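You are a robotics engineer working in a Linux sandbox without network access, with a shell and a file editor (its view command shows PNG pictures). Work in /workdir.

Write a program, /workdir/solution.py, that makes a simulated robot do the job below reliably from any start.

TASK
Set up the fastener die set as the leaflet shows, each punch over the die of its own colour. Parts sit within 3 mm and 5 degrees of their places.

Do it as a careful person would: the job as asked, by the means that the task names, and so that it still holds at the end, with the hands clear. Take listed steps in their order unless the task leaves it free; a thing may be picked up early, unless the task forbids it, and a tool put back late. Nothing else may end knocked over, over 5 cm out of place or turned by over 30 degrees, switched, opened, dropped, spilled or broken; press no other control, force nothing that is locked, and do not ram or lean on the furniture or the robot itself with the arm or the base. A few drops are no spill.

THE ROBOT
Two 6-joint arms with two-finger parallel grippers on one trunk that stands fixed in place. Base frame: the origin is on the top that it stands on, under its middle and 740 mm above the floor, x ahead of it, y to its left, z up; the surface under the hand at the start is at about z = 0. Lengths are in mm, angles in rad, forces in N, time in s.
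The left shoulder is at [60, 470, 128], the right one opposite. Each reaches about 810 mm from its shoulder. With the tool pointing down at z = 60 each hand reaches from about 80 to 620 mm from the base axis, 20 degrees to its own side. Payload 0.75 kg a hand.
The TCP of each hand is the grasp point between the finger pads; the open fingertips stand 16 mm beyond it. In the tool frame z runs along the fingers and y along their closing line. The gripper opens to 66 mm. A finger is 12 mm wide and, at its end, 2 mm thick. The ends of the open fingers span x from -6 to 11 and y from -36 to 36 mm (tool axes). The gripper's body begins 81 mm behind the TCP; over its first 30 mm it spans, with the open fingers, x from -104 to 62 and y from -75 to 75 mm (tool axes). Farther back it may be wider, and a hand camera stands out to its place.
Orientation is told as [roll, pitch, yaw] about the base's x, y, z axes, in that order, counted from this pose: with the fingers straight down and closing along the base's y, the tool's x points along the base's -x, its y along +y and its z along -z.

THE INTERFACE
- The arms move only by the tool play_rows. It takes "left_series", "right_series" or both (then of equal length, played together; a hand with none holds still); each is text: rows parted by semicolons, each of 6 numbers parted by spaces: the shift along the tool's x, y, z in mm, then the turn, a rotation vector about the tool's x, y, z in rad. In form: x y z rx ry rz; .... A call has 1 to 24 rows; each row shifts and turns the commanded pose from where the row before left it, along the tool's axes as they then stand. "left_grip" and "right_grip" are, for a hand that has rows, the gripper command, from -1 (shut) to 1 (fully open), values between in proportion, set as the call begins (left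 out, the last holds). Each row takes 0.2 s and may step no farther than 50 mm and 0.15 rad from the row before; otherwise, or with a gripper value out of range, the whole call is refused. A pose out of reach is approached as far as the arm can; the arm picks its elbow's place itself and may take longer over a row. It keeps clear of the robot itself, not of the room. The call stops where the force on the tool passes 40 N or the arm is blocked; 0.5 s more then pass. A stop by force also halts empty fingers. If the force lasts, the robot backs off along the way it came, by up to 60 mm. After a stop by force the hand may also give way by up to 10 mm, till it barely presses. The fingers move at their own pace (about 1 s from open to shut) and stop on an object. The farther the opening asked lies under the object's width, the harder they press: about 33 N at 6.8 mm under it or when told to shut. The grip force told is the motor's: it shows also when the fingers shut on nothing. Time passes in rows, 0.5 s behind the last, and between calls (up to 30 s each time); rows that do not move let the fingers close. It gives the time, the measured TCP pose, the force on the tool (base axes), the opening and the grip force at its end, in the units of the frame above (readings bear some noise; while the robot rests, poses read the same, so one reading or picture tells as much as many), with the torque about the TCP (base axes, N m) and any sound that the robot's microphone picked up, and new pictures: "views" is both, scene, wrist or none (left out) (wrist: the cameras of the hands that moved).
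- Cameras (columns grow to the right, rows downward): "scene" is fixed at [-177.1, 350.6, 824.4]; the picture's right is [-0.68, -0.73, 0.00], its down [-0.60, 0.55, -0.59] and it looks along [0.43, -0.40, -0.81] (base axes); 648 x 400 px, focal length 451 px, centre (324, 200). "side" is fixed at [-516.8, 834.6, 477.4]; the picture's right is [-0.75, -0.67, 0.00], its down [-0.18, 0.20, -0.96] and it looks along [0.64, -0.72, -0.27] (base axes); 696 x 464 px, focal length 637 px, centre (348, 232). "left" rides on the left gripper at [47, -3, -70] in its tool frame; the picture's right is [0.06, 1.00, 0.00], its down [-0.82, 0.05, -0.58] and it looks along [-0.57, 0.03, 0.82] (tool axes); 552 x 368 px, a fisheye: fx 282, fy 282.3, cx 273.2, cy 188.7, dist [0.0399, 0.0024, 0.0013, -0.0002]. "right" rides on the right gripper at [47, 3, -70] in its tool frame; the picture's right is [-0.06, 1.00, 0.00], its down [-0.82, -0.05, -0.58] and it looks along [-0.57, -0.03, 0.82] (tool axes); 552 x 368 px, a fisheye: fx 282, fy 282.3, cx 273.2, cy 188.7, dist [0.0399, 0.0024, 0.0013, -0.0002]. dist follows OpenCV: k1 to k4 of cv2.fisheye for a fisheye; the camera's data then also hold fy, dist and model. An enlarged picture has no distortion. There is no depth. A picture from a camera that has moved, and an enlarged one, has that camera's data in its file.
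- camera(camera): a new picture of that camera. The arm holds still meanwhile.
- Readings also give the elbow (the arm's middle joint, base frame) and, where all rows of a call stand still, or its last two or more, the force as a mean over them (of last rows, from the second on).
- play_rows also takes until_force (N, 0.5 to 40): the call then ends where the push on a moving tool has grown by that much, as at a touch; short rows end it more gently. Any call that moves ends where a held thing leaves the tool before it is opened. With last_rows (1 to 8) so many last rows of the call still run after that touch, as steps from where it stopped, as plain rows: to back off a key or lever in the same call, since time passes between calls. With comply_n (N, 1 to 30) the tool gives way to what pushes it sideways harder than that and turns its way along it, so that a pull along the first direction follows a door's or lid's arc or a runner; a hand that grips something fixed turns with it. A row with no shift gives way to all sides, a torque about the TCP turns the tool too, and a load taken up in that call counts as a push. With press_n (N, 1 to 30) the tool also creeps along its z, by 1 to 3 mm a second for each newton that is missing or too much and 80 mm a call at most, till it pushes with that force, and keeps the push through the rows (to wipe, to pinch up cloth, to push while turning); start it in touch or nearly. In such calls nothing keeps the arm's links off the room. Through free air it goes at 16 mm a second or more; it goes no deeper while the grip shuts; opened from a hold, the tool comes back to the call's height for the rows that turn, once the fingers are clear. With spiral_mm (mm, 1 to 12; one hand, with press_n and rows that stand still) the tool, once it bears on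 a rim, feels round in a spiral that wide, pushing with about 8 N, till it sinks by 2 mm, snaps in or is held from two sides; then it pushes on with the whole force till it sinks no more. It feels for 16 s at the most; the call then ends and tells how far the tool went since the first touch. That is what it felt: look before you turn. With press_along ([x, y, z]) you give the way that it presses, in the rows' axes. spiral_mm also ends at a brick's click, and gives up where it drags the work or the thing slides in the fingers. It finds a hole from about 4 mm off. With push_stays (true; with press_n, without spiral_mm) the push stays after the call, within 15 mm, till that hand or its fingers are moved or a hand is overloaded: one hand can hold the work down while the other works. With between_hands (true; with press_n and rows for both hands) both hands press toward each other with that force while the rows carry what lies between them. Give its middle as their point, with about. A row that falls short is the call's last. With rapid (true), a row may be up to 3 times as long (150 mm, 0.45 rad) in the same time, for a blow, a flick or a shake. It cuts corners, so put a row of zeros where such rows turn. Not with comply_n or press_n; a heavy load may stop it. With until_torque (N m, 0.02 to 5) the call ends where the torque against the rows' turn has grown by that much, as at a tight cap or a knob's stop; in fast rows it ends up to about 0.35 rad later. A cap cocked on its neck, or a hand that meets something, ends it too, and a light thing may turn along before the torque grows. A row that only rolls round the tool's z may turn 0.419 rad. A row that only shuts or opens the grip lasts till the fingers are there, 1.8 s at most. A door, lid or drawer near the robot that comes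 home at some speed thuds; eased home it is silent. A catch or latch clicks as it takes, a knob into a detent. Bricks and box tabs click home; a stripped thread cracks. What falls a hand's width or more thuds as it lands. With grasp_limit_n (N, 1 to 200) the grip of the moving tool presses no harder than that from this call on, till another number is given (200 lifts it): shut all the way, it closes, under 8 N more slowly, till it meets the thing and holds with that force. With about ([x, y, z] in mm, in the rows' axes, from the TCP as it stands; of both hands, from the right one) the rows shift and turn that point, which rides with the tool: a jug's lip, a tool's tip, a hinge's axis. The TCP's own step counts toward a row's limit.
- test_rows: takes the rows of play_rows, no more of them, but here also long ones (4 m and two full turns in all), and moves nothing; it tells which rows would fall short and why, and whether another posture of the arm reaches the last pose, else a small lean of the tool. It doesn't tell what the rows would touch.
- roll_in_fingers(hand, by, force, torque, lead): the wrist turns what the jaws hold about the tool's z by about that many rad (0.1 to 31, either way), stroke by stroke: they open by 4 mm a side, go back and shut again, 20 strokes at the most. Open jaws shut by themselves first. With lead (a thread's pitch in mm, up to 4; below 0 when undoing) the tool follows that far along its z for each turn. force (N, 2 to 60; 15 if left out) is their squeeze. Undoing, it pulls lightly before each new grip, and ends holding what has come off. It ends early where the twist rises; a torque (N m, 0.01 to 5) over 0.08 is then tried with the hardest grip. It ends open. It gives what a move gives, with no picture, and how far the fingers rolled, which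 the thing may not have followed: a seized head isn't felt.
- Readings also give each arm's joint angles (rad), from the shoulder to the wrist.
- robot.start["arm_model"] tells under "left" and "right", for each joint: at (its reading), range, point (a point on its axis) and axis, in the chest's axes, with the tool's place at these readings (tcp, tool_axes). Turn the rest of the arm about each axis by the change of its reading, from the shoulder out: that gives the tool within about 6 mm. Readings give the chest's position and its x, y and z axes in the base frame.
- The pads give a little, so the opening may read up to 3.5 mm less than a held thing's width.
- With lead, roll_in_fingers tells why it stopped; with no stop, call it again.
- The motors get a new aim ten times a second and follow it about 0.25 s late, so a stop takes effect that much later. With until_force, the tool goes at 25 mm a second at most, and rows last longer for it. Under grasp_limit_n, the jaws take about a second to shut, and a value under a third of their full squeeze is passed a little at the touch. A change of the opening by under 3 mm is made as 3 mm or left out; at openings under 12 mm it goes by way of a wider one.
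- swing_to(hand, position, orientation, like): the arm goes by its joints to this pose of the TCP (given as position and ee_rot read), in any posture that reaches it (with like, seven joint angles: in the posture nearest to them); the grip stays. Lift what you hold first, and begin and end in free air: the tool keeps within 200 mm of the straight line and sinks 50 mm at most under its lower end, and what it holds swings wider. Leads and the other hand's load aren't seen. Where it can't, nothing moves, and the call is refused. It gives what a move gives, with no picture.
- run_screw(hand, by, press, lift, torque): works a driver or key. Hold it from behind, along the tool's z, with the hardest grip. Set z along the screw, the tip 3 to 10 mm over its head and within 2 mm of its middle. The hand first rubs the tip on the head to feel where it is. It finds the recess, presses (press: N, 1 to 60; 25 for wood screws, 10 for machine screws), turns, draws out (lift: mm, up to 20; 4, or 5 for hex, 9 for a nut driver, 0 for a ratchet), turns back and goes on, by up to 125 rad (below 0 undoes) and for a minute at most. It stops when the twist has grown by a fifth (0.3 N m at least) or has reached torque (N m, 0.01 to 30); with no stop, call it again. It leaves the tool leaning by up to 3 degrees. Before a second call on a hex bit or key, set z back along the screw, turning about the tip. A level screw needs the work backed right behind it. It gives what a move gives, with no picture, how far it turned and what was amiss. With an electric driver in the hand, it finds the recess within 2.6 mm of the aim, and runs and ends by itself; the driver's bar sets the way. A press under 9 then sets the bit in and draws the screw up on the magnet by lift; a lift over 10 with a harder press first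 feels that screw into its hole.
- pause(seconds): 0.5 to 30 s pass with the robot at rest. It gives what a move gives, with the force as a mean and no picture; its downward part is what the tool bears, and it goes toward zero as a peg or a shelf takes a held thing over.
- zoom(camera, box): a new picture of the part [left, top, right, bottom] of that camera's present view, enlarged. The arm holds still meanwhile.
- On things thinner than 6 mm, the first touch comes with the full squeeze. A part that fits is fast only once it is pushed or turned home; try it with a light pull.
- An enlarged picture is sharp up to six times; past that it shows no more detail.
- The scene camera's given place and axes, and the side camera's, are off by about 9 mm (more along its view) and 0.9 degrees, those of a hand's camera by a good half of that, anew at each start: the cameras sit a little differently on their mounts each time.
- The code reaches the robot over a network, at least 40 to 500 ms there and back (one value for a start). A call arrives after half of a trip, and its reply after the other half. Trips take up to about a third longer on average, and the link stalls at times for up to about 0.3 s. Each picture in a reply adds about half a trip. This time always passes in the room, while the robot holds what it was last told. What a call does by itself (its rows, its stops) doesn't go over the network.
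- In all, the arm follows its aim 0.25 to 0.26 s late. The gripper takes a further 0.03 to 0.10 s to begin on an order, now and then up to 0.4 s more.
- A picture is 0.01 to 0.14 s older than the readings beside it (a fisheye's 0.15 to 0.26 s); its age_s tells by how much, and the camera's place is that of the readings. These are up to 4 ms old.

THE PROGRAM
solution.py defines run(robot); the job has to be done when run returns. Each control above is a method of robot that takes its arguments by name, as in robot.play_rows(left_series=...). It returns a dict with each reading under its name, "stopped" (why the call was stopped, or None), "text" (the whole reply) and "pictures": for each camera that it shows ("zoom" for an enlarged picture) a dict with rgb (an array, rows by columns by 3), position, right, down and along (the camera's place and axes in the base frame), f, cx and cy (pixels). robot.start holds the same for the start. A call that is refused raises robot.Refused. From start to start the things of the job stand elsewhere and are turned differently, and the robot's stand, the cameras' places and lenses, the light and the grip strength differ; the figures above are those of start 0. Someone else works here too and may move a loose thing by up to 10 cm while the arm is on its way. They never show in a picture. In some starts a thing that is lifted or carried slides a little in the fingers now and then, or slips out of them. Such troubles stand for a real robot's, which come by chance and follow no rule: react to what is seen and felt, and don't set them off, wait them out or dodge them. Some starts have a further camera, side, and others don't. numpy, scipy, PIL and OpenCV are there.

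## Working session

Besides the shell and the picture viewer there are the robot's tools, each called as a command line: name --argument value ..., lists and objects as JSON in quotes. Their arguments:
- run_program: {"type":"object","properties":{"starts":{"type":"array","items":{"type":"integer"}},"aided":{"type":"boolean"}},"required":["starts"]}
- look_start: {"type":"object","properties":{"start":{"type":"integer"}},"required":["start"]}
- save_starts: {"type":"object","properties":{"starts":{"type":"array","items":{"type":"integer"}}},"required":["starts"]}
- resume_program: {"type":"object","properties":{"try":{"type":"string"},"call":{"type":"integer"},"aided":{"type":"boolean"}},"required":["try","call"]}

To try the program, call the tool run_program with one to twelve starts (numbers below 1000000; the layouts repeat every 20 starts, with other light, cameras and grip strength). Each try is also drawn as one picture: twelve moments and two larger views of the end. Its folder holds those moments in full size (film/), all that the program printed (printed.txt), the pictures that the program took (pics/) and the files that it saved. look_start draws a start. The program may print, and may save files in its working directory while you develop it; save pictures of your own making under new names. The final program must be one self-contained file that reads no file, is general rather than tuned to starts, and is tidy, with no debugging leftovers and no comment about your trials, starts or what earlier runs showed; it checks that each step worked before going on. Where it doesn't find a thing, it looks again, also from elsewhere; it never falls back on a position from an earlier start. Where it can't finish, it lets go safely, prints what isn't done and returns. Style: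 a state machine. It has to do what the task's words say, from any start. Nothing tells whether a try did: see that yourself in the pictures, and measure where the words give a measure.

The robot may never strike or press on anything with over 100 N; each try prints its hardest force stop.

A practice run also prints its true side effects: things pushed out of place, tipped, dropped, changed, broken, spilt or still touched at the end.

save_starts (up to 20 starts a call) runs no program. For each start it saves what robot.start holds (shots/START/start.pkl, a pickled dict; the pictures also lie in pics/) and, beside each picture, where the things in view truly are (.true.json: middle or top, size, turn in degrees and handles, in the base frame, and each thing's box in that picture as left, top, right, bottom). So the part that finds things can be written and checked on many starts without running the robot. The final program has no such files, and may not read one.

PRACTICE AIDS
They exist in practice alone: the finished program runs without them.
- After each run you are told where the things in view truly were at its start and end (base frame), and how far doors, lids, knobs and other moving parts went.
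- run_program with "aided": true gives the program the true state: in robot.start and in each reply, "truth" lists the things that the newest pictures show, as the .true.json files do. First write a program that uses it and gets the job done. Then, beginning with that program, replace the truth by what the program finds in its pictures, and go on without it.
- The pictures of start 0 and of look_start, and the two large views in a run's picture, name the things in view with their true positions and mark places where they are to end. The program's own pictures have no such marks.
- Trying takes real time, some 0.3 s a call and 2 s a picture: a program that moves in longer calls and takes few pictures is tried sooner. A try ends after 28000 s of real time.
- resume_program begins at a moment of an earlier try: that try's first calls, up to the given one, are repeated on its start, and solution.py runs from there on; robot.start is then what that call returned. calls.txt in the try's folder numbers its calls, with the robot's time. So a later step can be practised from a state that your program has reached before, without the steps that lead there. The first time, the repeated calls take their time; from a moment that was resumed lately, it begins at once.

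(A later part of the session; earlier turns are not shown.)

```bash
cd /workdir && cat src/90_job.py
```

```text
# ---------------------------------------------------------------- the job, as a state machine

State = enum.Enum("State", "FIND_BASE CALIBRATE SURVEY FIND_PARTS CHOOSE APPROACH GRASP CARRY INSERT "
                           "SET_DOWN RELEASE VERIFY RECOVER FINISH DONE")
MOST_SETBACKS = 30
MOST_MOVES = 40


class Job:
    """Each state has a method of its name, which does that step, checks it and returns the next state.
    A step that did not work raises Trouble and leads to RECOVER."""

    def __init__(self, robot):
        self.driver = Driver(robot)
        self.bench = Bench(self.driver)
        self.views = []         # the latest wide views of the table
        self.lost_at = None     # where to search first for a part that has gone
        self.part = None        # the part that is being moved
        self.take = self.leave = None       # the grasps at which it is taken up and put down
        self.stop = None        # the station on the table that it goes to, or None for its seat
        self.held = None        # its pose in the tool's frame while it is in the hand
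        self.verified = 0       # how many parts were seated at the last check of the whole set
        self.setbacks = self.moves = self.searches = self.tries = 0

    def run(self, state=State.FIND_BASE):
        while state is not State.DONE:
            try:
                state = getattr(self, state.name.lower())()
            except Trouble as trouble:
                print(f"{state.name}: {trouble}")
                self.setbacks += 1
                state = State.RECOVER if self.setbacks < MOST_SETBACKS else State.FINISH

    # -------- getting to know the table

    def find_base(self):
        for _ in range(3):
            self.bench.find_base()
            if self.bench.base is not None:
                return State.CALIBRATE
        print("The die base was not found.")
        return State.FINISH

    def calibrate(self):
        """Done from high up at first, and from closer by once the leaflet's place is known."""
        bench = self.bench
        for arm in sorted(bench.arms, key=lambda arm: arm is not bench.working):
            bench.calibrate(arm, 5 if bench.leaflet is None else 8)
            if len(bench.calibration.sightings[arm]) < 3:
                raise Trouble(f"the {arm.name} hand's camera has not seen the base well enough")
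        for view in self.views:
            view.T = view.arm.tool_at(view.q) @ view.arm.mount
        return State.SURVEY if bench.leaflet is None else State.FIND_PARTS

    def survey(self):
        bench, first = self.bench, self.bench.leaflet is None
        around, self.lost_at = self.lost_at, None
        self.views = bench.survey(around)
        if around is None:
            self.searches += 1
            bench.map_table(self.views)
            for part in bench.parts:
                if not part.seated:
                    part.T = None
        return State.CALIBRATE if first else State.FIND_PARTS

    def find_parts(self):
        views, self.views = self.views, []
        self.bench.find_parts(views)
        if all(part.T is not None for part in self.bench.parts):
            self.searches = 0
            return State.CHOOSE
        return State.SURVEY if self.searches < 3 else State.CHOOSE

    # -------- moving one part

    def choose(self):
        """The next part of the leaflet's steps, or before it one that is in the way."""
        bench = self.bench
        due = next((part for part in bench.parts if not part.seated), None)
        if (due is None or due.shape is PLATE) and self.verified < sum(part.seated for part in bench.parts):
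            return State.VERIFY
        self.moves += 1
        if due is None or due.T is None or self.moves > MOST_MOVES:
            return State.FINISH
        loose = [part for part in bench.parts if not part.seated and part.T is not None and part is not due]
        hindering = [part for part in loose if WORK_ZONE.moved(bench.base).distance(part.T[:3, 3]) < 4]
        if not hindering:
            self.part, (self.take, self.stop) = due, plan_seating(bench, due)
            if self.take is not None:
                return State.APPROACH
            nearness = lambda part: distance_to(part.solids(), np.array([due.T, bench.base @ due.seat])[:, :3, 3]).min()
            hindering = sorted((part for part in loose if nearness(part) < 80), key=nearness)
        for part in hindering:
            self.part, (self.take, self.stop) = part, plan_clearing(bench, part)
            if self.take is not None:
                return State.APPROACH
        print(f"There is no way to bring the {due.name} to its seat.")
        return State.FINISH

    def approach(self):
        bench, part, take = self.bench, self.part, self.take
        bench.go(take.arm, take.arm.joints_for(take.tool(take.rise)), take.opening, LOWEST_AIR)
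        fit = bench.sight(part, take.T, part.shape.spread(take.T, 2.5, 0.015 if abs(take.T[2, 2]) > 0.999 else 0.06))
        if fit.support < 0.55:
            raise Trouble(f"the {part.name} is not where it was")
        part.T = take.T = fit.T
        return State.GRASP

    def grasp(self):
        driver, part, take, arm = self.driver, self.part, self.take, self.take.arm
        driver.straight(arm, take.tool(24), 7)
        driver.settle(arm, take.tool(24), 0.12 * (take.opening - part.shape.width), 3)
        driver.straight(arm, take.tool(), 4)
        driver.settle(arm, take.tool(), 1.0, 1.2)
        if norm(change_to(arm.tool, take.tool())[:3]) > 3:
            raise Trouble(f"the fingers did not get around the {part.name}")
        driver.grip(arm, 0)
        self.held, self.tries = squared(inv(arm.tool) @ take.T), 0
        if not self.holding():
            self.held = None
            raise Trouble(f"the fingers did not close on the {part.name}")
        part.T, arm.load = None, part.solids(self.held)
        driver.straight(arm, shifted(arm.tool, take.rise * take.up), 6)
        return State.CARRY

    def holding(self):
        return self.held is not None and -5 < self.take.arm.opening - self.part.shape.width < 3

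    def look_in_hand(self):
        """Bring the held part's pose up to date; tell whether it has slid."""
        arm, before = self.take.arm, self.held
        best = Fit(arm.tool @ before, 0.45)
        for shift, turn, tries in ((1.5, 0.04, 12), (5, 0.2, 30), (9, 0.6, 80)):
            if not self.holding():
                raise Trouble(f"the {self.part.name} has slipped out of the fingers")
            if best.support < 0.75:
                spread = np.kron(np.eye(2), arm.tool[:3, :3]) * [shift, 0.8, shift, 0.015, turn, 0.015]
                fit = self.bench.sight(self.part, arm.tool @ before, spread, tries)
                best = fit if fit.support > best.support + 0.06 and fit.seen > 0.3 else best
        self.held = inv(arm.tool) @ best.T
        arm.load = self.part.solids(self.held)
        return norm(change_to(before, self.held) * np.repeat([1, 40], 3)) > 3

    def carry(self):
        """Bring the part over its place, by the hold that the hand turns out to have."""
        bench, part, arm = self.bench, self.part, self.take.arm
        self.look_in_hand()
        how = dict(holds=inv(self.held)[None], arms=[arm])
        station = seat_station(bench, part, **how) if self.stop is None else Station(bench, part, self.stop.T, **how)
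        if self.tries > 3 or not np.isfinite(station.least.min()):
            stations = table_stations(bench, part, arm.tool[:3, 3], False, **how)
            station = self.stop = min(stations, key=lambda other: other.least.min() - other.T[2, 2], default=None)
            if station is None or not np.isfinite(station.least.min()):
                raise Trouble(f"there is no place to put the {part.name} down")
        self.leave = station.grasp(arm, 0)
        bench.go(arm, arm.joints_for(self.leave.tool(self.leave.rise)), None, LOWEST_AIR)
        if self.look_in_hand():
            return State.CARRY
        return State.INSERT if self.stop is None else State.SET_DOWN

    def aim_at(self, T):
        """Have the grasp at the goal put the part at T, turned about its axis as it is held now."""
        now = self.take.arm.tool @ self.held
        if self.part.shape is PLATE:
            self.leave.T = T if T[:3, 0] @ now[:3, 0] > 0 else half_turned(T)
        else:
            self.leave.T = pose(T[:3, 3], turn_onto(now[:3, 2], T[:3, 2]) @ now[:3, :3])
        self.leave.hold = inv(self.held)

    def insert(self):
        driver, part, leave, arm = self.driver, self.part, self.leave, self.take.arm
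        driver.straight(arm, leave.tool(part.depth + 8), 5)
        self.aim_at(self.bench.sight_seat(part))
        self.look_in_hand()
        self.aim_at(leave.T)
        driver.settle(arm, leave.tool(part.depth + 3), 0.5, 1.3)
        for height in [*np.arange(part.depth - 6, 3, -14), -1]:
            driver.straight(arm, leave.tool(height), 2, free=False)
            if change_to(leave.tool(height), arm.tool)[2] > 3.5:
                raise Trouble(f"the {part.name} did not slide into its seat")
        return State.RELEASE

    def set_down(self):
        driver, leave, arm = self.driver, self.leave, self.take.arm
        self.aim_at(self.stop.T)
        driver.straight(arm, leave.tool(6), 7)
        driver.settle(arm, leave.tool(5), 1.2, 1.5)
        driver.straight(arm, leave.tool(-1), 1.5, free=False)
        if change_to(leave.tool(), arm.tool)[2] > 3.5:
            raise Trouble(f"the {self.part.name} did not get down to the table")
        return State.RELEASE

    def release(self):
        part, leave, arm = self.part, self.leave, self.take.arm
        self.held, arm.load = None, []
        self.driver.grip(arm, leave.opening)
        self.driver.straight(arm, leave.tool(leave.rise), 6)
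        fit = self.bench.sight(part, leave.T, part.shape.spread(leave.T, 1.5, 0.04))
        if fit.support < 0.55:
            raise Trouble(f"the {part.name} did not stay where it was put")
        part.T, part.seated = fit.T, self.stop is None and part.matches(fit.T, leave.T)
        self.part = None
        return State.CHOOSE

    # -------- checking, recovering and ending

    def verify(self):
        """Look over all that is seated, before the plate covers it and at the end."""
        astray = self.bench.astray()
        self.verified = sum(part.seated for part in self.bench.parts) - len(astray)
        for part in astray:
            print(f"The {part.name} is not in its seat any more.")
            part.T, part.seated, self.lost_at = None, False, self.bench.base[:3, 3]
        return State.SURVEY if astray else State.CHOOSE

    def recover(self):
        bench, arm = self.bench, self.bench.working
        self.driver.call("pause", seconds=0.5)
        self.driver.anchor(arm)
        self.tries += 1
        if self.part is not None and not self.holding():
            self.lost_at = arm.tool[:3, 3]
            self.driver.grip(arm, max(arm.opening, self.part.shape.width + GAPS[-1]))
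            self.part.T, self.part, self.held, arm.load = None, None, None, []
        if arm.tool[2, 3] < 150:
            self.driver.straight(arm, shifted(arm.tool, min(150 - arm.tool[2, 3], 90) * EZ), 6, free=False)
        if self.held is not None:
            return State.CARRY
        return State.FIND_BASE if bench.base is None else State.CALIBRATE if bench.leaflet is None else State.SURVEY

    def finish(self):
        try:
            for arm in sorted(self.bench.arms, key=lambda arm: arm is not self.bench.working):
                self.bench.park(arm)
        except Trouble as trouble:
            print(f"FINISH: {trouble}")
        undone = [part.name for part in self.bench.parts if not part.seated]
        print("Not in place: " + ", ".join(undone) + "." if undone else "The die set is set up.")
        return State.DONE


def run(robot):
    Job(robot).run()
```

resume_program --try "012_start303" --call 184 --aided true

```text
start 303: the program ran to its end; ended at 1616 s after 697 calls; force stops 0; side effects: none; picture: runs/014_start303/film.png
truly, at the start (base frame, mm): snap die middle [212.0, -54.0, 12.0], turned 151.0 degrees; snap punch middle [320.0, -307.0, 19.0], turned -157.0 degrees; eyelet die middle [79.0, -105.0, 12.0], turned -115.0 degrees; eyelet punch middle [203.0, -119.0, 19.0], turned 78.0 degrees; rivet die middle [132.0, -126.0, 12.0], turned -102.0 degrees; rivet punch middle [281.0, -241.0, 19.0], turned 63.0 degrees; die spring middle [41.0, 93.0, 20.0], turned 11.0 degrees; die spring middle [109.0, -58.0, 20.0], turned -21.0 degrees; punch plate middle [397.0, -242.0, 7.0], turned -43.0 degrees; punch holder middle [417.0, -346.0, 17.0], turned -45.0 degrees; plate rest middle [368.0, -438.0, 6.0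], turned -45.0 degrees; leaflet middle [456.0, -59.0, 133.0], turned -47.0 degrees
truly, at the end (base frame, mm): snap die middle [167.0, -223.0, 24.0], turned -154.0 degrees; snap punch middle [167.0, -223.0, 72.0], turned -57.0 degrees; eyelet die middle [191.0, -247.0, 24.0], turned -116.0 degrees; eyelet punch middle [191.0, -247.0, 72.0], turned -12.0 degrees; rivet die middle [215.0, -272.0, 24.0], turned -69.0 degrees; rivet punch middle [215.0, -271.0, 72.0], turned 146.0 degrees; die spring middle [143.0, -199.0, 42.0], turned 83.0 degrees; die spring middle [239.0, -295.0, 42.0], turned -154.0 degrees; punch plate middle [191.0, -247.0, 69.0], turned -45.0 degrees; plate rest middle [368.0, -438.0, 6.0], turned -45.0 degrees; punch holder middle [417.0, -346.0, 17.0], turned -45.0 degrees
RELEASE: the eyelet die did not stay where it was put
The die set is set up.
```

```bash
cd /workdir && cat src/50_motion.py src/85_plan.py
```

```text
# ---------------------------------------------------------------- moving and looking

JOINT_WEIGHTS = np.array([1.5, 1.5, 1.0, 0.5, 0.5, 0.25])
LEAST_TURN = np.array([0.4, 1.0, 1.0, 0.8, 0.8, 1.5]) / 1000


class Trouble(Exception):
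    """A step did not work."""


def joint_line(arm, a, b, step):
    """Postures from a (left out) to b, so close that the tool moves at most step between them and turns in proportion."""
    T = arm.links(np.linspace(a, b, 17))[0]
    moves = np.linalg.inv(T[:-1]) @ T[1:]
    rows = 16 * max(norm(moves[:, :3, 3]).max(), 335 * norm(rotvec(moves[:, :3, :3])).max()) / step
    return np.linspace(a, b, int(rows) + 2)[1:]


def apart(q, other):
    return norm((q - other) * JOINT_WEIGHTS)


def free_route(arm, goal, solids, opening, patience=1500):
    """Postures to pass on a clear way to the posture goal, or None: straight, lifted, or else found by search."""
    ends = np.array([arm.q, goal])
    needed = clearances(solids, arm.balls(ends, opening)) - 1

    def clear(*route):
        way = np.vstack([joint_line(arm, a, b, 15) for a, b in zip(route, route[1:])])
        from_ends = apart(way[:, None], ends)
        enough = np.minimum((needed + 40 * from_ends[..., None]).min(1), 15)
        return ((clearances(solids, arm.balls(way, opening)) >= enough).all()
                and not (arm.folds_onto_itself(way) & (from_ends.min(1) > 0.15)).any())

    def shortened(route):
        if len(route) == 1:
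            return []
        reach = next(k for k in range(len(route) - 1, 0, -1) if k == 1 or clear(route[0], route[k]))
        return [route[reach]] + shortened(route[reach:])

    if clear(*ends):
        return [goal]
    for rise in (40, 90, 160, 250):
        tools = arm.tool_at(ends)
        tools[:, 2, 3] = np.maximum(tools[:, 2, 3], tools[:, 2, 3].min() + rise)
        route = [arm.q, *np.clip(arm.joints_for(tools), *arm.limits), goal]
        if clear(*route):
            return shortened(route)
    trees, chance = ([[arm.q]], [[goal]]), np.random.default_rng(0)
    for attempt in range(patience):
        own, other = trees[attempt % 2], trees[1 - attempt % 2]
        aim = chance.uniform(*arm.limits)
        branch = own[np.argmin(apart(np.array([path[-1] for path in own]), aim))]
        q = branch[-1] + (aim - branch[-1]) * min(1, chance.uniform(0.1, 0.7) / apart(aim, branch[-1]))
        if clear(branch[-1], q):
            own.append(branch + [q])
            facing = other[np.argmin(apart(np.array([path[-1] for path in other]), q))]
            if clear(q, facing[-1]):
                route = (own[-1] + facing[::-1])[::-1 if attempt % 2 else 1]
                for _ in range(2):
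                    route = [arm.q] + shortened([q for a, b in zip(route, route[1:]) for q in np.linspace(a, b, 3, False)] + [goal])
                return route[1:]
    return None


class Driver:
    """Moves the arms along joint paths, leading each joint's command by its friction, and takes pictures."""

    def __init__(self, robot):
        self.robot = robot
        self.arms = [Arm(name, robot.start) for name in ("left", "right")]
        self.table_tones = {arm: View(robot.start["pictures"][arm.name]).table_tones for arm in self.arms}
        self.resting = False

    def call(self, control, **arguments):
        try:
            reply = getattr(self.robot, control)(**arguments)
        except self.robot.Refused as refusal:
            raise Trouble(f"{control} was refused: {refusal}") from None
        if control != "zoom":
            self.resting = control == "pause"
            for arm in self.arms:
                arm.update(reply)
        return reply

    def anchor(self, arm):
        """Command the arm to where it is. Rows only add to the robot's command, which drifts from the aim kept here."""
        arm.aim, arm.sense = arm.easy_aim(), np.zeros(6)
        T = arm.links(arm.aim)[0]
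        with contextlib.suppress(Trouble):
            self.call("swing_to", hand=arm.name, position=T[:3, 3].tolist(), like=np.insert(arm.aim, 2, 0).tolist(),
                      orientation=Rotation.from_matrix(T[:3, :3] @ TOOL_DOWN).as_euler("xyz").tolist())

    def play(self, arm, aims, opening=None):
        options = {} if opening is None else {arm.name + "_grip": float(np.clip(2 * opening / FULL_OPENING - 1, -1, 1))}
        aims = np.vstack([joint_line(arm, a, b, 48) for a, b in zip([arm.aim, *aims], aims)])
        for first in range(0, len(aims), 24):
            batch = aims[first:first + 24]
            T = arm.links(np.vstack([arm.aim, batch]))[0]
            moves = np.linalg.inv(T[:-1]) @ T[1:]
            rows = np.hstack([moves[:, :3, 3], rotvec(moves[:, :3, :3])])
            options[arm.name + "_series"] = "; ".join(" ".join(f"{v:.6f}" for v in row) for row in rows)
            reply = self.call("play_rows", **options)
            short = "out of reach" in reply["text"]
            if short:
                arm.barred.append(arm.q)
            if short or reply["stopped"]:
                arm.aim = arm.easy_aim()
                raise Trouble(f"the {arm.name} arm was stopped: {reply['stopped'] or 'out of reach'}")
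            arm.aim = batch[-1]

    def follow(self, arm, way, opening=None, free=True):
        """Pass through the postures of way. Only a move through free air tells about the friction."""
        moves = np.diff(np.vstack([arm.q, way]), axis=0)
        moving = np.abs(moves).sum(0) > LEAST_TURN
        aims = [np.where(moving, q + arm.friction.lead(q, np.sign(move)), arm.aim) for q, move in zip(way, moves)]
        arm.friction.unsettle(apart(way[-1], arm.q))
        arm.sense = np.where(moving, np.sign(moves[-1]), arm.sense)
        taken_up = joint_line(arm, arm.aim, aims[0] - moves[0], 5)
        self.play(arm, np.vstack([taken_up, aims, aims[-1]]), opening)
        if norm(arm.tool_at(way[-1])[:3, 3] - arm.tool[:3, 3]) > 25:
            raise Trouble(f"the {arm.name} arm did not get where it was sent")
        if free:
            arm.friction.observe(arm.q, arm.sense * moving, arm.aim - arm.q)

    def travel(self, arm, goal, solids, opening=None):
        route = free_route(arm, goal, solids, max(arm.opening, opening or 0))
        if route is None:
            raise Trouble(f"the {arm.name} arm has no clear way")
        self.anchor(arm)
        way = []
        for a, b in zip([arm.q] + route, route):
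            line = joint_line(arm, a, b, 35 if arm.load else 45)
            last = np.vstack([a, line])[-2]
            way += [*line[:-1], last + 0.6 * (b - last), last + 0.9 * (b - last), b]
        self.follow(arm, np.array(way), opening)

    def straight(self, arm, T, step=10.0, opening=None, free=True):
        """Take the tool to T on a straight line."""
        start = arm.tool
        change = change_to(start, T)
        count = int(max(norm(change[:3]) / step, norm(change[3:]) / 0.06)) + 1
        way = arm.joints_for(np.array([nudged(start, change * (k + 1) / count) for k in range(count)]))
        if np.abs(np.diff(np.vstack([arm.q, way]), axis=0)).max() > 0.5:
            raise Trouble(f"the {arm.name} arm cannot go straight there")
        self.follow(arm, way, opening, free)

    def nudge(self, arm, T):
        """A small correction toward T, by as few joints as will do: each that turns brings its own scatter."""
        weights = np.array([1, 1, 0.3, 35, 35, 45])
        J, miss = arm.jacobian(arm.q) * weights[:, None], change_to(arm.tool, T) * weights
        options = []
        for used in itertools.product((0, 1), repeat=6):
            turn = used * np.linalg.solve((J * used).T @ (J * used) + 100 * np.eye(6), (J * used).T @ miss)
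            scatter = norm(J.T) * Friction.scatter * np.where(turn * arm.sense < 0, 0.6, 0.3) * used
            options.append((norm(J @ turn - miss) ** 2 + norm(scatter) ** 2, turn))
        self.follow(arm, arm.q[None] + min(options[1:], key=lambda option: option[0])[1])

    def settle(self, arm, T, across=0.6, upward=1.2):
        for _ in range(8):
            miss = change_to(arm.tool, T)
            if norm(miss[:2]) < across and abs(miss[2]) < upward and norm(miss[3:]) < across / 55:
                return
            if norm(miss[:3]) > 4:
                self.straight(arm, T, 4.0)
            else:
                self.nudge(arm, T)

    def grip(self, arm, opening):
        """Open or shut the fingers, with the arm eased so that it neither sinks nor springs aside."""
        self.play(arm, arm.easy_aim()[None], opening)
        before = np.inf
        while abs(arm.opening - before) > 0.4:
            before = arm.opening
            self.call("pause", seconds=0.5)

    def feel_for_hole(self, arm, force):
        """Let the robot press the held part down and feel round in a spiral."""
        self.call("play_rows", press_n=force, spiral_mm=6, press_along=(-arm.tool[2, :3]).tolist(),
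                  **{arm.name + "_series": "0 0 0 0 0 0"})
        self.anchor(arm)

    def look(self, arm, points):
        """An enlarged picture of these points from the hand's camera, with the fingers marked as hiding."""
        if not self.resting:
            self.call("pause", seconds=0.5)
        lens = self.robot.start["pictures"][arm.name]
        size = np.array(lens["rgb"].shape[1::-1])
        rays = unit(apply(inv(arm.tool @ arm.mount), points))
        off_axis = np.arccos(rays[:, 2:])
        bent = off_axis * np.polyval([*lens["dist"][::-1], 1], off_axis ** 2)
        uv = unit(rays[:, :2]) * bent * [lens["f"], lens["fy"]] + [lens["cx"], lens["cy"]]
        low = np.clip(np.floor(uv.min(0)), 0, size - 20)
        high = np.clip(np.ceil(uv.max(0)), low + 20, size)
        picture = self.call("zoom", camera=arm.name, box=[int(v) for v in (*low, *high)])["pictures"]["zoom"]
        q = arm.read_joints(camera_pose(picture) @ inv(arm.read_mount))
        view = View(picture, arm.tool_at(q) @ arm.mount, self.table_tones[arm])
        view.arm, view.q = arm, q
        for finger in finger_hulls(arm.opening):
            view.hide(apply(arm.tool_at(q), finger), 0.008 * view.f)
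        return view


# ---------------------------------------------------------------- choosing how to hold and move a part

LIFT = 45.0         # how far the hand rises over a place where it takes or leaves a part
HOVER = 25.0        # how far a part waits over the mouth of its seat
GAPS = (16.0, 10.0, 6.0)        # how much wider than a part the fingers may open


@functools.cache
def holds_of(shape):
    """Poses of the tool in a part's frame: closing along y, and tilted about y by any angle."""
    holds = []
    for roll, tilt in itertools.product(shape.rolls, np.arange(-180, 180, 5) * DEG):
        R = rot(roll * EX) @ rot(tilt * EY) @ TOOL_DOWN
        height = shape.grip_z + shape.grip_shift * np.cos(tilt) + abs(roll) * shape.width / 2
        holds.append(pose(height * EZ - R @ PAD, R))
    return np.array(holds)


def squared(held):
    """A part's pose in the tool's frame, once the pads have pressed it square and to the middle."""
    return pose(held[:3, 3] * [1, 0, 1], turn_onto(held[:3, 1], EY) @ held[:3, :3])


class Grasp:
    """An arm at a part: the part's pose T, the tool's pose in the part's frame, the fingers' opening around it,
    and the straight way up from there."""

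    def __init__(self, arm, T, hold, opening, rise):
        self.arm, self.T, self.hold, self.opening = arm, T, hold, opening
        self.up = unit(EZ - T[:3, 1] * T[2, 1])
        self.rise = rise

    def tool(self, height=0.0):
        return shifted(self.T @ self.hold, height * self.up)


class Station:
    """A pose at which a part is taken up or put down, with what each hold costs each arm there."""

    def __init__(self, bench, part, T, rise=LIFT, holds=None, arms=None):
        self.shape, self.T, self.rise = part.shape, T, rise
        self.holds = holds_of(part.shape) if holds is None else holds
        self.costs = {arm: self.weigh(arm, bench.solids(arm, part)) for arm in arms or bench.arms}
        self.least = np.array([costs.min((1, 2)) for costs in self.costs.values()])

    def weigh(self, arm, solids):
        """The cost of each hold, turn of the part and gap: low if upright, roomy and easy on the joints."""
        parts = np.tile(self.T @ self.shape.turns, (len(self.holds), 1, 1))
        tools = np.tile(parts @ np.repeat(self.holds, len(self.shape.turns), 0), (3, 1, 1, 1))
        across = parts[:, :3, 1]
        tools[..., :3, 3] += np.array([0, 0.4, 1])[:, None, None] * self.rise * unit(EZ - across * across[:, 2:])
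        q = arm.joints_for(tools)
        slack, lean = arm.slack(q).min(0), np.arccos(np.clip(-tools[0, :, 2, 2], -1, 1))
        end_on = (unit((tools[0] @ arm.mount)[:, :3, 3] - self.T[:3, 3]) @ self.T[:3, 2]) ** 40     # hard to see a lean
        effort = (0.6 * lean ** 2 + 4 * np.abs(tools[0, :, 2, 1]) + 0.05 / np.maximum(slack + 0.01, 0.01)
                  + 0.3 * end_on * (self.shape is not PLATE) + 0.03 * np.abs(q[0, :, 3:6:2]).sum(1))
        costs = np.full((len(parts), len(GAPS)), np.inf)
        left = np.nonzero((slack > 0.02) & (lean < 1.35) & (np.abs(across[:, 2]) < 0.55)
                          & (np.abs(q[2] - q[0]).max(1) < 0.8))[0]
        left = left[~arm.folds_onto_itself(q[0, left]) & ~arm.folds_onto_itself(q[2, left])]
        for k, gap in reversed(list(enumerate(GAPS))):
            if len(left):
                room = np.min([clearances(solids, arm.balls(level[left], self.shape.width + gap, False)) for level in q], 0)
                crowding = (3 / np.maximum(room.clip(None, 15) + 0.5, 0.1) - 3 / 15.5)
                costs[left, k] = np.where(room.min(1) > 0.3, effort[left] + 0.25 * k ** 2 + norm(crowding), np.inf)
                left = left[room.min(1) > 0.3]
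        return costs.reshape(len(self.holds), -1, len(GAPS))

    def grasp(self, arm, hold):
        turn, gap = np.unravel_index(self.costs[arm][hold].argmin(), self.costs[arm].shape[1:])
        return Grasp(arm, self.T @ self.shape.turns[turn], self.holds[hold], self.shape.width + GAPS[gap], self.rise)


def seat_station(bench, part, holds=None, arms=None):
    return Station(bench, part, bench.base @ part.seat, part.depth + HOVER, holds, arms)


def table_stations(bench, part, near, upright, holds=None, arms=None):
    """Stations at free places of the table, spread out from a point; the part stands there or lies."""
    places = bench.bare[distance_to(bench.things(part) + TRUNK, bench.bare) > (110 if part.shape is PLATE else 55)]
    reach = np.array([norm(places - arm.shoulder * [1, 1, 0]) for arm in arms or bench.arms])
    order = np.argsort(norm(places - near) + reach.max(0))
    chosen = []
    for place in places[order[((reach > 230) & (reach < 560)).any(0)[order]]]:
        if len(chosen) < 6 and all(norm(place - other) > 90 for other in chosen):
            chosen.append(place)
    if part.shape is PLATE:
        poses = [pose(place + 7 * EZ, rot(yaw * DEG * EZ)) for place in chosen for yaw in (0, 45, 90, 135)]
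    else:
        axes = [EZ] + ([] if upright else [heading(yaw * DEG) for yaw in range(0, 360, 60)])
        poses = [resting(part.shape, place, axis) for place in chosen for axis in axes]
    return [Station(bench, part, T, LIFT, holds, arms) for T in poses]


def first_move(starts, stops, goals):
    """The cheapest chain of up to three moves from one of the starts by way of stops to one of the goals:
    its cost, and the grasp and the station with which its first move begins and ends."""
    onward = {goal: 0.0 for goal in goals}
    for _ in range(2):
        onward.update({stop: min(3 + (stop.least + other.least).min() + cost for other, cost in onward.items())
                       for stop in stops})
    cost, start, end = min((((start.least + end.least).min() + onward[end], start, end) for start in starts for end in onward),
                           key=lambda chain: chain[0], default=(np.inf, None, None))
    if not np.isfinite(cost):
        return np.inf, None, None
    arm, hold = np.unravel_index((start.least + end.least).argmin(), start.least.shape)
    return cost, start.grasp(list(start.costs)[arm], hold), end


def pick_stations(bench, part):
    ways = [part.T, upended(part.T)] if part.shape.reversible else [part.T]
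    on_post = distance_to(part.solids(), apply(bench.base, [(x, 0, z) for x in POST_X for z in range(25, 96, 5)])).min() < 0
    rise = max(LIFT, on_post * (POST_TOP + HOVER + part.shape.half_height - part.T[2, 3]))
    return [Station(bench, part, T, rise) for T in ways if T[2, 2] > -0.5 or len(ways) == 1]


def plan_seating(bench, part):
    """The first move toward a part's seat, (grasp, station), where no station stands for the seat itself.
    The part goes by way of the table if it has to be turned over or to change hands."""
    starts, seat = pick_stations(bench, part), seat_station(bench, part)
    cost, grasp, end = first_move(starts, [], [seat])
    if cost > 6 and np.isfinite(seat.least.min() + min(start.least.min() for start in starts)):
        upright = max(start.T[2, 2] for start in starts) > 0.9
        cost, grasp, end = first_move(starts, table_stations(bench, part, bench.base[:3, 3], upright), [seat])
    return grasp, None if end is seat else end


def plan_clearing(bench, part):
    """A move that takes a part out of the way, to a place from where it is easy to seat."""
    starts, seat = pick_stations(bench, part), seat_station(bench, part)
    stops = table_stations(bench, part, bench.base[:3, 3], max(start.T[2, 2] for start in starts) > 0.9)
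    moves = [(first_move(starts, [], [stop]), min((stop.least + seat.least).min(), 9)) for stop in stops]
    return min(moves, key=lambda move: move[0][0] + move[1])[0][1:] if moves else (None, None)
```

```bash
cd /workdir && cat src/80_bench.py
```

```text
# ---------------------------------------------------------------- the bench: what is where

PARKED = np.array([0.0, -0.5, 1.75, 0.0, 1.6, 0.0])
# Until the leaflet is found, it may stand anywhere but at the arms' own feet.
UNEXPLORED = [box((-900, -300, 0), (900, 300, 272), False), box((250, -900, 0), (900, 900, 272), False),
              box((-900, -900, 0), (-150, 900, 272), False)]
WALLS = [box((-900, y, 0), (900, y + 300, 900), False) for y in (-905, 605)]    # may begin beside the arms' feet
LOW_AIR = box((-900, -900, 0), (900, 900, 100), False)      # where things may stand that have not been seen yet
LOWEST_AIR = box((-900, -900, 0), (900, 900, 36), False)    # where a part may stand that has been moved since
TABLE_CELLS = np.array(list(itertools.product(range(-270, 631, 60), range(-540, 541, 60), [10])), float)
EYES = np.array(list(itertools.product(range(-200, 601, 100), range(-500, 501, 100), (260, 340, 420, 500))), float)
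GAZES = np.array([rot(lean * DEG * heading(yaw * DEG)) @ TOOL_DOWN @ rot(roll * DEG * EZ)
                  for lean in (0, 25, 45) for yaw in range(0, 360 if lean else 1, 60) for roll in range(0, 360, 30)])
STAR = np.vstack([np.eye(3), -np.eye(3)])
# Three pictures take in what a hand's camera sees past the open fingers; these are their corners.
WIDE_PICTURES = np.array([[[-0.85, -0.72, 1], [0.05, -0.1, 1]], [[-0.05, -0.72, 1], [0.85, -0.1, 1]],
                          [[-0.45, -0.4, 1], [0.45, 0.6, 1]]])


def in_sight(eyes, points, solids):
    """Which of the points each eye sees from above, past the solids."""
    toward = unit(eyes[:, None] - points)
    clear = toward[..., 2] > 0.5
    for solid in solids:
        eye, point = np.nonzero(clear & (norm(np.cross(toward, solid.T[:3, 3] - points)) < norm(solid.half)))
        if solid.opaque and len(eye):
            rays = np.linspace(points[point] + 30 * toward[eye, point], eyes[eye], 25)
            clear[eye, point] = solid.distance(rays).min(0) > 3
    return clear


def lookouts(arm, eyes, points, solids):
    """The postures that put the hand's camera at one of the eyes: each with that eye and the points in sight."""
    cameras = np.tile(np.eye(4), (len(eyes), len(GAZES), 1, 1))
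    cameras[..., :3, :3], cameras[..., :3, 3] = GAZES, eyes[:, None]
    q = arm.joints_for(cameras @ inv(arm.mount))
    eye, gaze = np.nonzero(arm.slack(q) > 0.2)
    clear, rays = in_sight(eyes, points, solids)[eye], np.float32(points - eyes[:, None])
    for k, axes in enumerate(np.float32(GAZES)):
        x, y, z = np.moveaxis(rays[eye[gaze == k]] @ axes, -1, 0)
        clear[gaze == k] &= (np.abs(x) < np.where(y < -0.27 * z, 0.8, 0.27) * z) & (y > -0.7 * z) & (y < 0.55 * z)
    return q[eye, gaze], eye, clear


def best_free(arm, q, gains, solids):
    """The index of the most gainful posture that is well clear of everything and can be got to, or None."""
    order = np.argsort(-gains)[:min((gains > 0).sum(), 4000)]
    for first in range(0, len(order), 200):
        batch = order[first:first + 200]
        free = clearances(solids, arm.balls(q[batch], FULL_OPENING)).min(1) >= 22
        for i in batch[free & ~arm.folds_onto_itself(q[batch])][:3]:
            if free_route(arm, q[i], solids, FULL_OPENING, 150):
                return i
    return None


def hide(views, solids):
    for view, solid in itertools.product(views, solids):
        view.hide(solid.hull(), 2)


class Bench:
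    """Keeps track of the things on the table, and sends the hand cameras to look for them."""

    def __init__(self, driver):
        self.driver, self.arms = driver, driver.arms
        self.parts = parts_in_order()
        self.base = self.leaflet = self.calibration = None
        self.wood = {}
        self.beyond = []        # the room past the table's edges
        self.bare = np.zeros((0, 3))        # places where the table was seen to be free
        self.working = self.arms[0]
        self.chance = np.random.default_rng(0)

    def robot_solids(self, arm):
        others = [solid for other in self.arms if other is not arm for solid in other.moving_solids(PARKED)]
        return TRUNK + others + [solid for each in self.arms for solid in each.stand_solids()]

    def things(self, without=None):
        """The solids of all that is known to be on the table."""
        known = [(BASE_SOLIDS, self.base), (LEAFLET.solids, self.leaflet)] + [(prop.solids, T) for prop, T in self.wood.items()]
        known += [(part.shape.solids, part.T) for part in self.parts if part is not without]
        return [solid for solids, T in known if T is not None for solid in placed(solids, T)]

    def solids(self, arm, without=None):
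        """All that an arm has to keep clear of while the other one is parked."""
        unknown = UNEXPLORED if self.leaflet is None else self.beyond
        return [TABLE] + WALLS + unknown + self.robot_solids(arm) + self.things(without)

    def park(self, arm):
        if norm(arm.q - PARKED) > 0.1:
            others = [solid for other in self.arms if other is not arm for solid in other.moving_solids(other.q)]
            self.driver.travel(arm, PARKED, self.solids(arm) + others)

    def go(self, arm, q, opening=FULL_OPENING, air=LOW_AIR):
        for other in self.arms:
            if other is not arm:
                self.park(other)
        self.working = arm
        self.driver.travel(arm, q, self.solids(arm) + [air], opening)

    def look(self, points):
        arm = self.working
        view = self.driver.look(arm, points)
        eye = view.T[:3, 3]
        hide([view], [solid for solid in self.robot_solids(arm) + arm.moving_solids(arm.q)[:1]
                      if solid.distance(eye) < norm(points.mean(0) - eye)])
        return view

    def look_wide(self):
        return [self.look(apply(self.working.tool @ self.working.mount, 2000 * corners)) for corners in WIDE_PICTURES]

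    def tour(self, points, wants, least):
        """Take the cameras from one lookout to the next while that shows enough of the points from a new side.
        At each, yield the indices of those points."""
        eyes = EYES + self.chance.uniform(-40, 40, 3) * [1, 1, 0.2]
        solids = {arm: self.solids(arm) + [LOW_AIR] for arm in self.arms}
        options = {arm: lookouts(arm, eyes, points, solids[arm]) for arm in self.arms}
        toward = unit(eyes[:, None] - points)
        quality = np.clip(450 / norm(eyes[:, None] - points), 0, 1.1) ** 2 * np.clip(5 * toward[..., 2] - 2.4, 0, 1)
        news = np.ones_like(quality)
        while True:
            choices = []
            for arm, (q, eye, sight) in options.items():
                effort = 1 + 0.1 * apart(q, arm.q) + 0.7 * (arm is not self.working)
                gains = (sight * (wants * quality * news)[eye]).sum(1)
                i = best_free(arm, q, (gains > least) * gains / effort, solids[arm])
                if i is not None:
                    choices.append((gains[i] / effort[i], arm, q[i], eye[i], sight[i]))
            if not choices:
                return
            _, arm, q, eye, sight = max(choices, key=lambda choice: choice[0])
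            self.go(arm, q)
            yield np.nonzero(sight & (quality[eye] * news[eye] > 0.06))[0]
            news *= np.where(sight, 0.5 * np.clip(norm(toward - toward[eye]) / 0.6, 0, 1) ** 2, 1)

    def look_at_base(self, T):
        return self.look(apply(T, box_corners((-125, -45, 0), (125, 45, 50))))

    def find_base(self):
        for _ in self.tour(TABLE_CELLS, np.exp(-(norm(TABLE_CELLS - 200 * EX) / 250) ** 2), 0.5):
            greys = [plan_of([view], ["grey"], 15) for view in self.look_wide()]
            grey = np.fmax.reduce(greys)
            for score, T in match_outline(grey, 1 - grey, BASE_SOLIDS[:1], 2):
                if score < 1.5:
                    break
                view = self.look_at_base(T)
                other, fit = sorted((sight_base(view, guess) for guess in (T, half_turned(T))), key=lambda fit: fit.score)
                if fit.support > max(0.62, other.support + 0.04) and fit.seen > 0.7:
                    self.base = levelled(fit.T)
                    self.calibration = Calibration(self.arms, self.base)
                    self.learn(view, fit)
                    return

    def learn(self, view, fit):
        self.calibration.add(view.arm, view, fit)
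        self.base = self.calibration.base

    def calibrate(self, arm, count):
        """Sight the base from postures that differ as much as may be, until the arm has count sightings."""
        sightings = self.calibration.sightings[arm]
        tried = [q for q, *_ in sightings]
        while len(sightings) < count and len(tried) < count + 3:
            solids = self.solids(arm) + [LOW_AIR]
            q, eye, sight = lookouts(arm, EYES, apply(self.base, box_corners((-95, -25, 30), (95, 25, 50))), solids)
            unlike = np.min([norm((q - other) * [1, 1, 1, 1, 1, 0.4]) for other in tried], axis=0, initial=2)
            i = best_free(arm, q, sight.all(1) * unlike / norm(EYES[eye] - self.base[:3, 3]), solids)
            if i is None:
                return
            tried.append(q[i])
            self.go(arm, q[i])
            view = self.look_at_base(self.base)
            fit = sight_base(view, self.base)
            if fit.support > 0.58 and fit.seen > 0.5:
                self.learn(view, fit)

    def survey(self, around=None):
        """Wide views of the whole table, or of the surroundings of a point."""
        wants = np.ones(len(TABLE_CELLS)) if around is None else np.exp(-(norm((TABLE_CELLS - around)[:, :2]) / 150) ** 2)
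        least = (0.035 if around is None else 0.12) * wants.sum()
        return [view for _ in self.tour(TABLE_CELLS, wants, least) for view in self.look_wide()]

    def map_table(self, views):
        """Find the leaflet, the table's edges and its free places."""
        fit = find_leaflet(views, self.base)
        if fit.support < 0.33:
            raise Trouble("the leaflet was not found")
        self.leaflet = fit.T
        hide(views, placed(LEAFLET.solids, self.leaflet))
        room = PLAN_CELL * cv2.distanceTransform(np.uint8(plan_of(views, ["green"], 0) > 0.5), cv2.DIST_L2, 5)
        self.bare = PLAN[::8, ::8][room[::8, ::8] > 50]
        table = apply(inv(self.base), PLAN[room > 25])
        middle, half = (table.max(0) + table.min(0)) / 2, np.ptp(table, axis=0) / 2
        self.beyond = [Solid(self.base @ pose(middle + side * (half + 1070)), (1000, 1000, 272), opaque=False)
                       for side in (EX, -EX, EY, -EY)]

    def close_ups(self, points, outlines):
        """Enlarged views of each outline, from up to three sides."""
        views, wants = [[] for _ in points], np.ones(len(points))
        for shown in self.tour(np.array(points), wants, 0.1):
            for k in shown[wants[shown] > 0]:
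                view = self.look(outlines[k])
                if view.shows(view.project(points[k])):
                    views[k].append(view)
                    wants[k] = len(views[k]) < 3
        return views

    def find_parts(self, views):
        """Look for the parts whose place is unknown: in the wide views first, then closely where those show something."""
        hide(views, placed(LEAFLET.solids, self.leaflet))
        plate = next(part for part in self.parts if part.shape is PLATE)
        if plate.T is None and (fit := find_plate(views)).support > 0.3:
            close = self.close_ups([fit.T[:3, 3]], [self.outline(plate, fit.T, 15)])[0]
            if close and (fit := search_plate(close, fit.T)).support > 0.55:
                plate.T = fit.T
        hide(views, [] if plate.T is None else plate.solids())
        for prop in (HOLDER, REST):
            if (fit := find_wood(views, prop)).support > 0.42:
                self.wood[prop] = levelled(fit.T)
                hide(views, placed(prop.solids, fit.T))
        hide(views, self.things())
        missing = lambda: [part for part in self.parts if part.T is None and part is not plate]
        spots = odd_spots(views)
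        on_base = list(apply(self.base, [(x, 0, 30) for x in (-100, *SOCKET_X.values(), 100)]))
        for group in (spots[:len(missing()) + 1], on_base + spots[len(missing()) + 1:14]):
            if not missing() or not group:
                continue
            sights = list(zip(self.close_ups(group, [spot + 32 * STAR for spot in group]), group))
            for axes, least in ((UPRIGHT, 0.66), (ANY_WAY, 0.55)):
                for close, spot in sights:
                    if close and missing() and self.part_at(spot) is None:
                        support, part, T = recognise(close, spot, missing(), axes) or (0, None, None)
                        if support > least and self.part_at(T[:3, 3]) is None:
                            part.T = T

    def part_at(self, point):
        return next((part for part in self.parts if part.T is not None and norm((part.T[:3, 3] - point)[:2]) < 13
                     and abs(part.T[2, 3] - point[2]) < 25), None)

    def outline(self, part, T, margin):
        return np.vstack([solid.grown(margin).hull() for solid in part.solids(T)])

    def sight(self, part, T, spread, tries=12):
        """Fit a part that should be at T, give or take spread, in a new picture from the working hand."""
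        view = self.look(self.outline(part, T, 6 + norm(spread.T).max()))
        model = unhidden(part.shape.edges, T, self.things(part))
        guesses = [T] + [nudged(T, 0.8 * spread @ noise) for noise in self.chance.normal(size=(tries, spread.shape[1]))]
        fits = [refine([view], model, guess, spread, 2.5 if k else 1.2, T) for k, guess in enumerate(guesses)]
        return polish([view], model, max(fits, key=lambda fit: fit.score), spread, T)

    def sight_seat(self, part):
        """The seat of the part in the hand, as that hand's camera sees it now."""
        arm, seat = self.working, self.base @ part.seat
        view = self.look(apply(self.base, box_corners((-100, -40, 22), (100, 40, 22))))
        hide([view], [solid.grown(1) for solid in placed(arm.load, arm.tool)])
        spread = [1.0] * 3 + [0.008] * 3
        if part.shape is PUNCH:
            plate = next(other for other in self.parts if other.shape is PLATE)
            T, model, covers = self.base @ plate.seat, PLATE.edges, self.things(plate)
        else:
            T, model, covers = self.base, base_edges, self.things(part)[len(BASE_SOLIDS):]
        model = unhidden(model, T, covers)
        fit = max((refine([view], model, T, spread, blur) for blur in (1, 2, 3.5)), key=lambda fit: fit.score)
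        return fit.T @ inv(T) @ seat if fit.support > 0.45 else seat

    def astray(self):
        """The parts that count as seated, but that views from three sides do not show in their seats."""
        seated = [part for part in self.parts if part.seated]
        seats = [self.base @ part.seat for part in seated]
        top = apply(self.base, [(0, 0, PLATE_TOP)])
        views = [self.look(apply(self.base, box_corners((-90, -25, 20), (90, 25, 95))))
                 for _ in itertools.islice(self.tour(top + 70 * np.outer([-1, 0, 1], self.base[:3, 0]), 1, 0.1), 3)]
        astray = []
        for part, seat in zip(seated, seats):
            model = unhidden(part.shape.edges, seat, self.things(part))
            plain = [view for view in views if view.shows(project_edges(view, model, seat)[1]).sum() > 45]
            if plain:
                fit = fit_each(plain, model, seat, part.shape.spread(seat, 1.5, 0.03), 1.5)
                if fit.support < 0.45 or not part.matches(fit.T, seat):
                    astray.append(part)
        return astray
```

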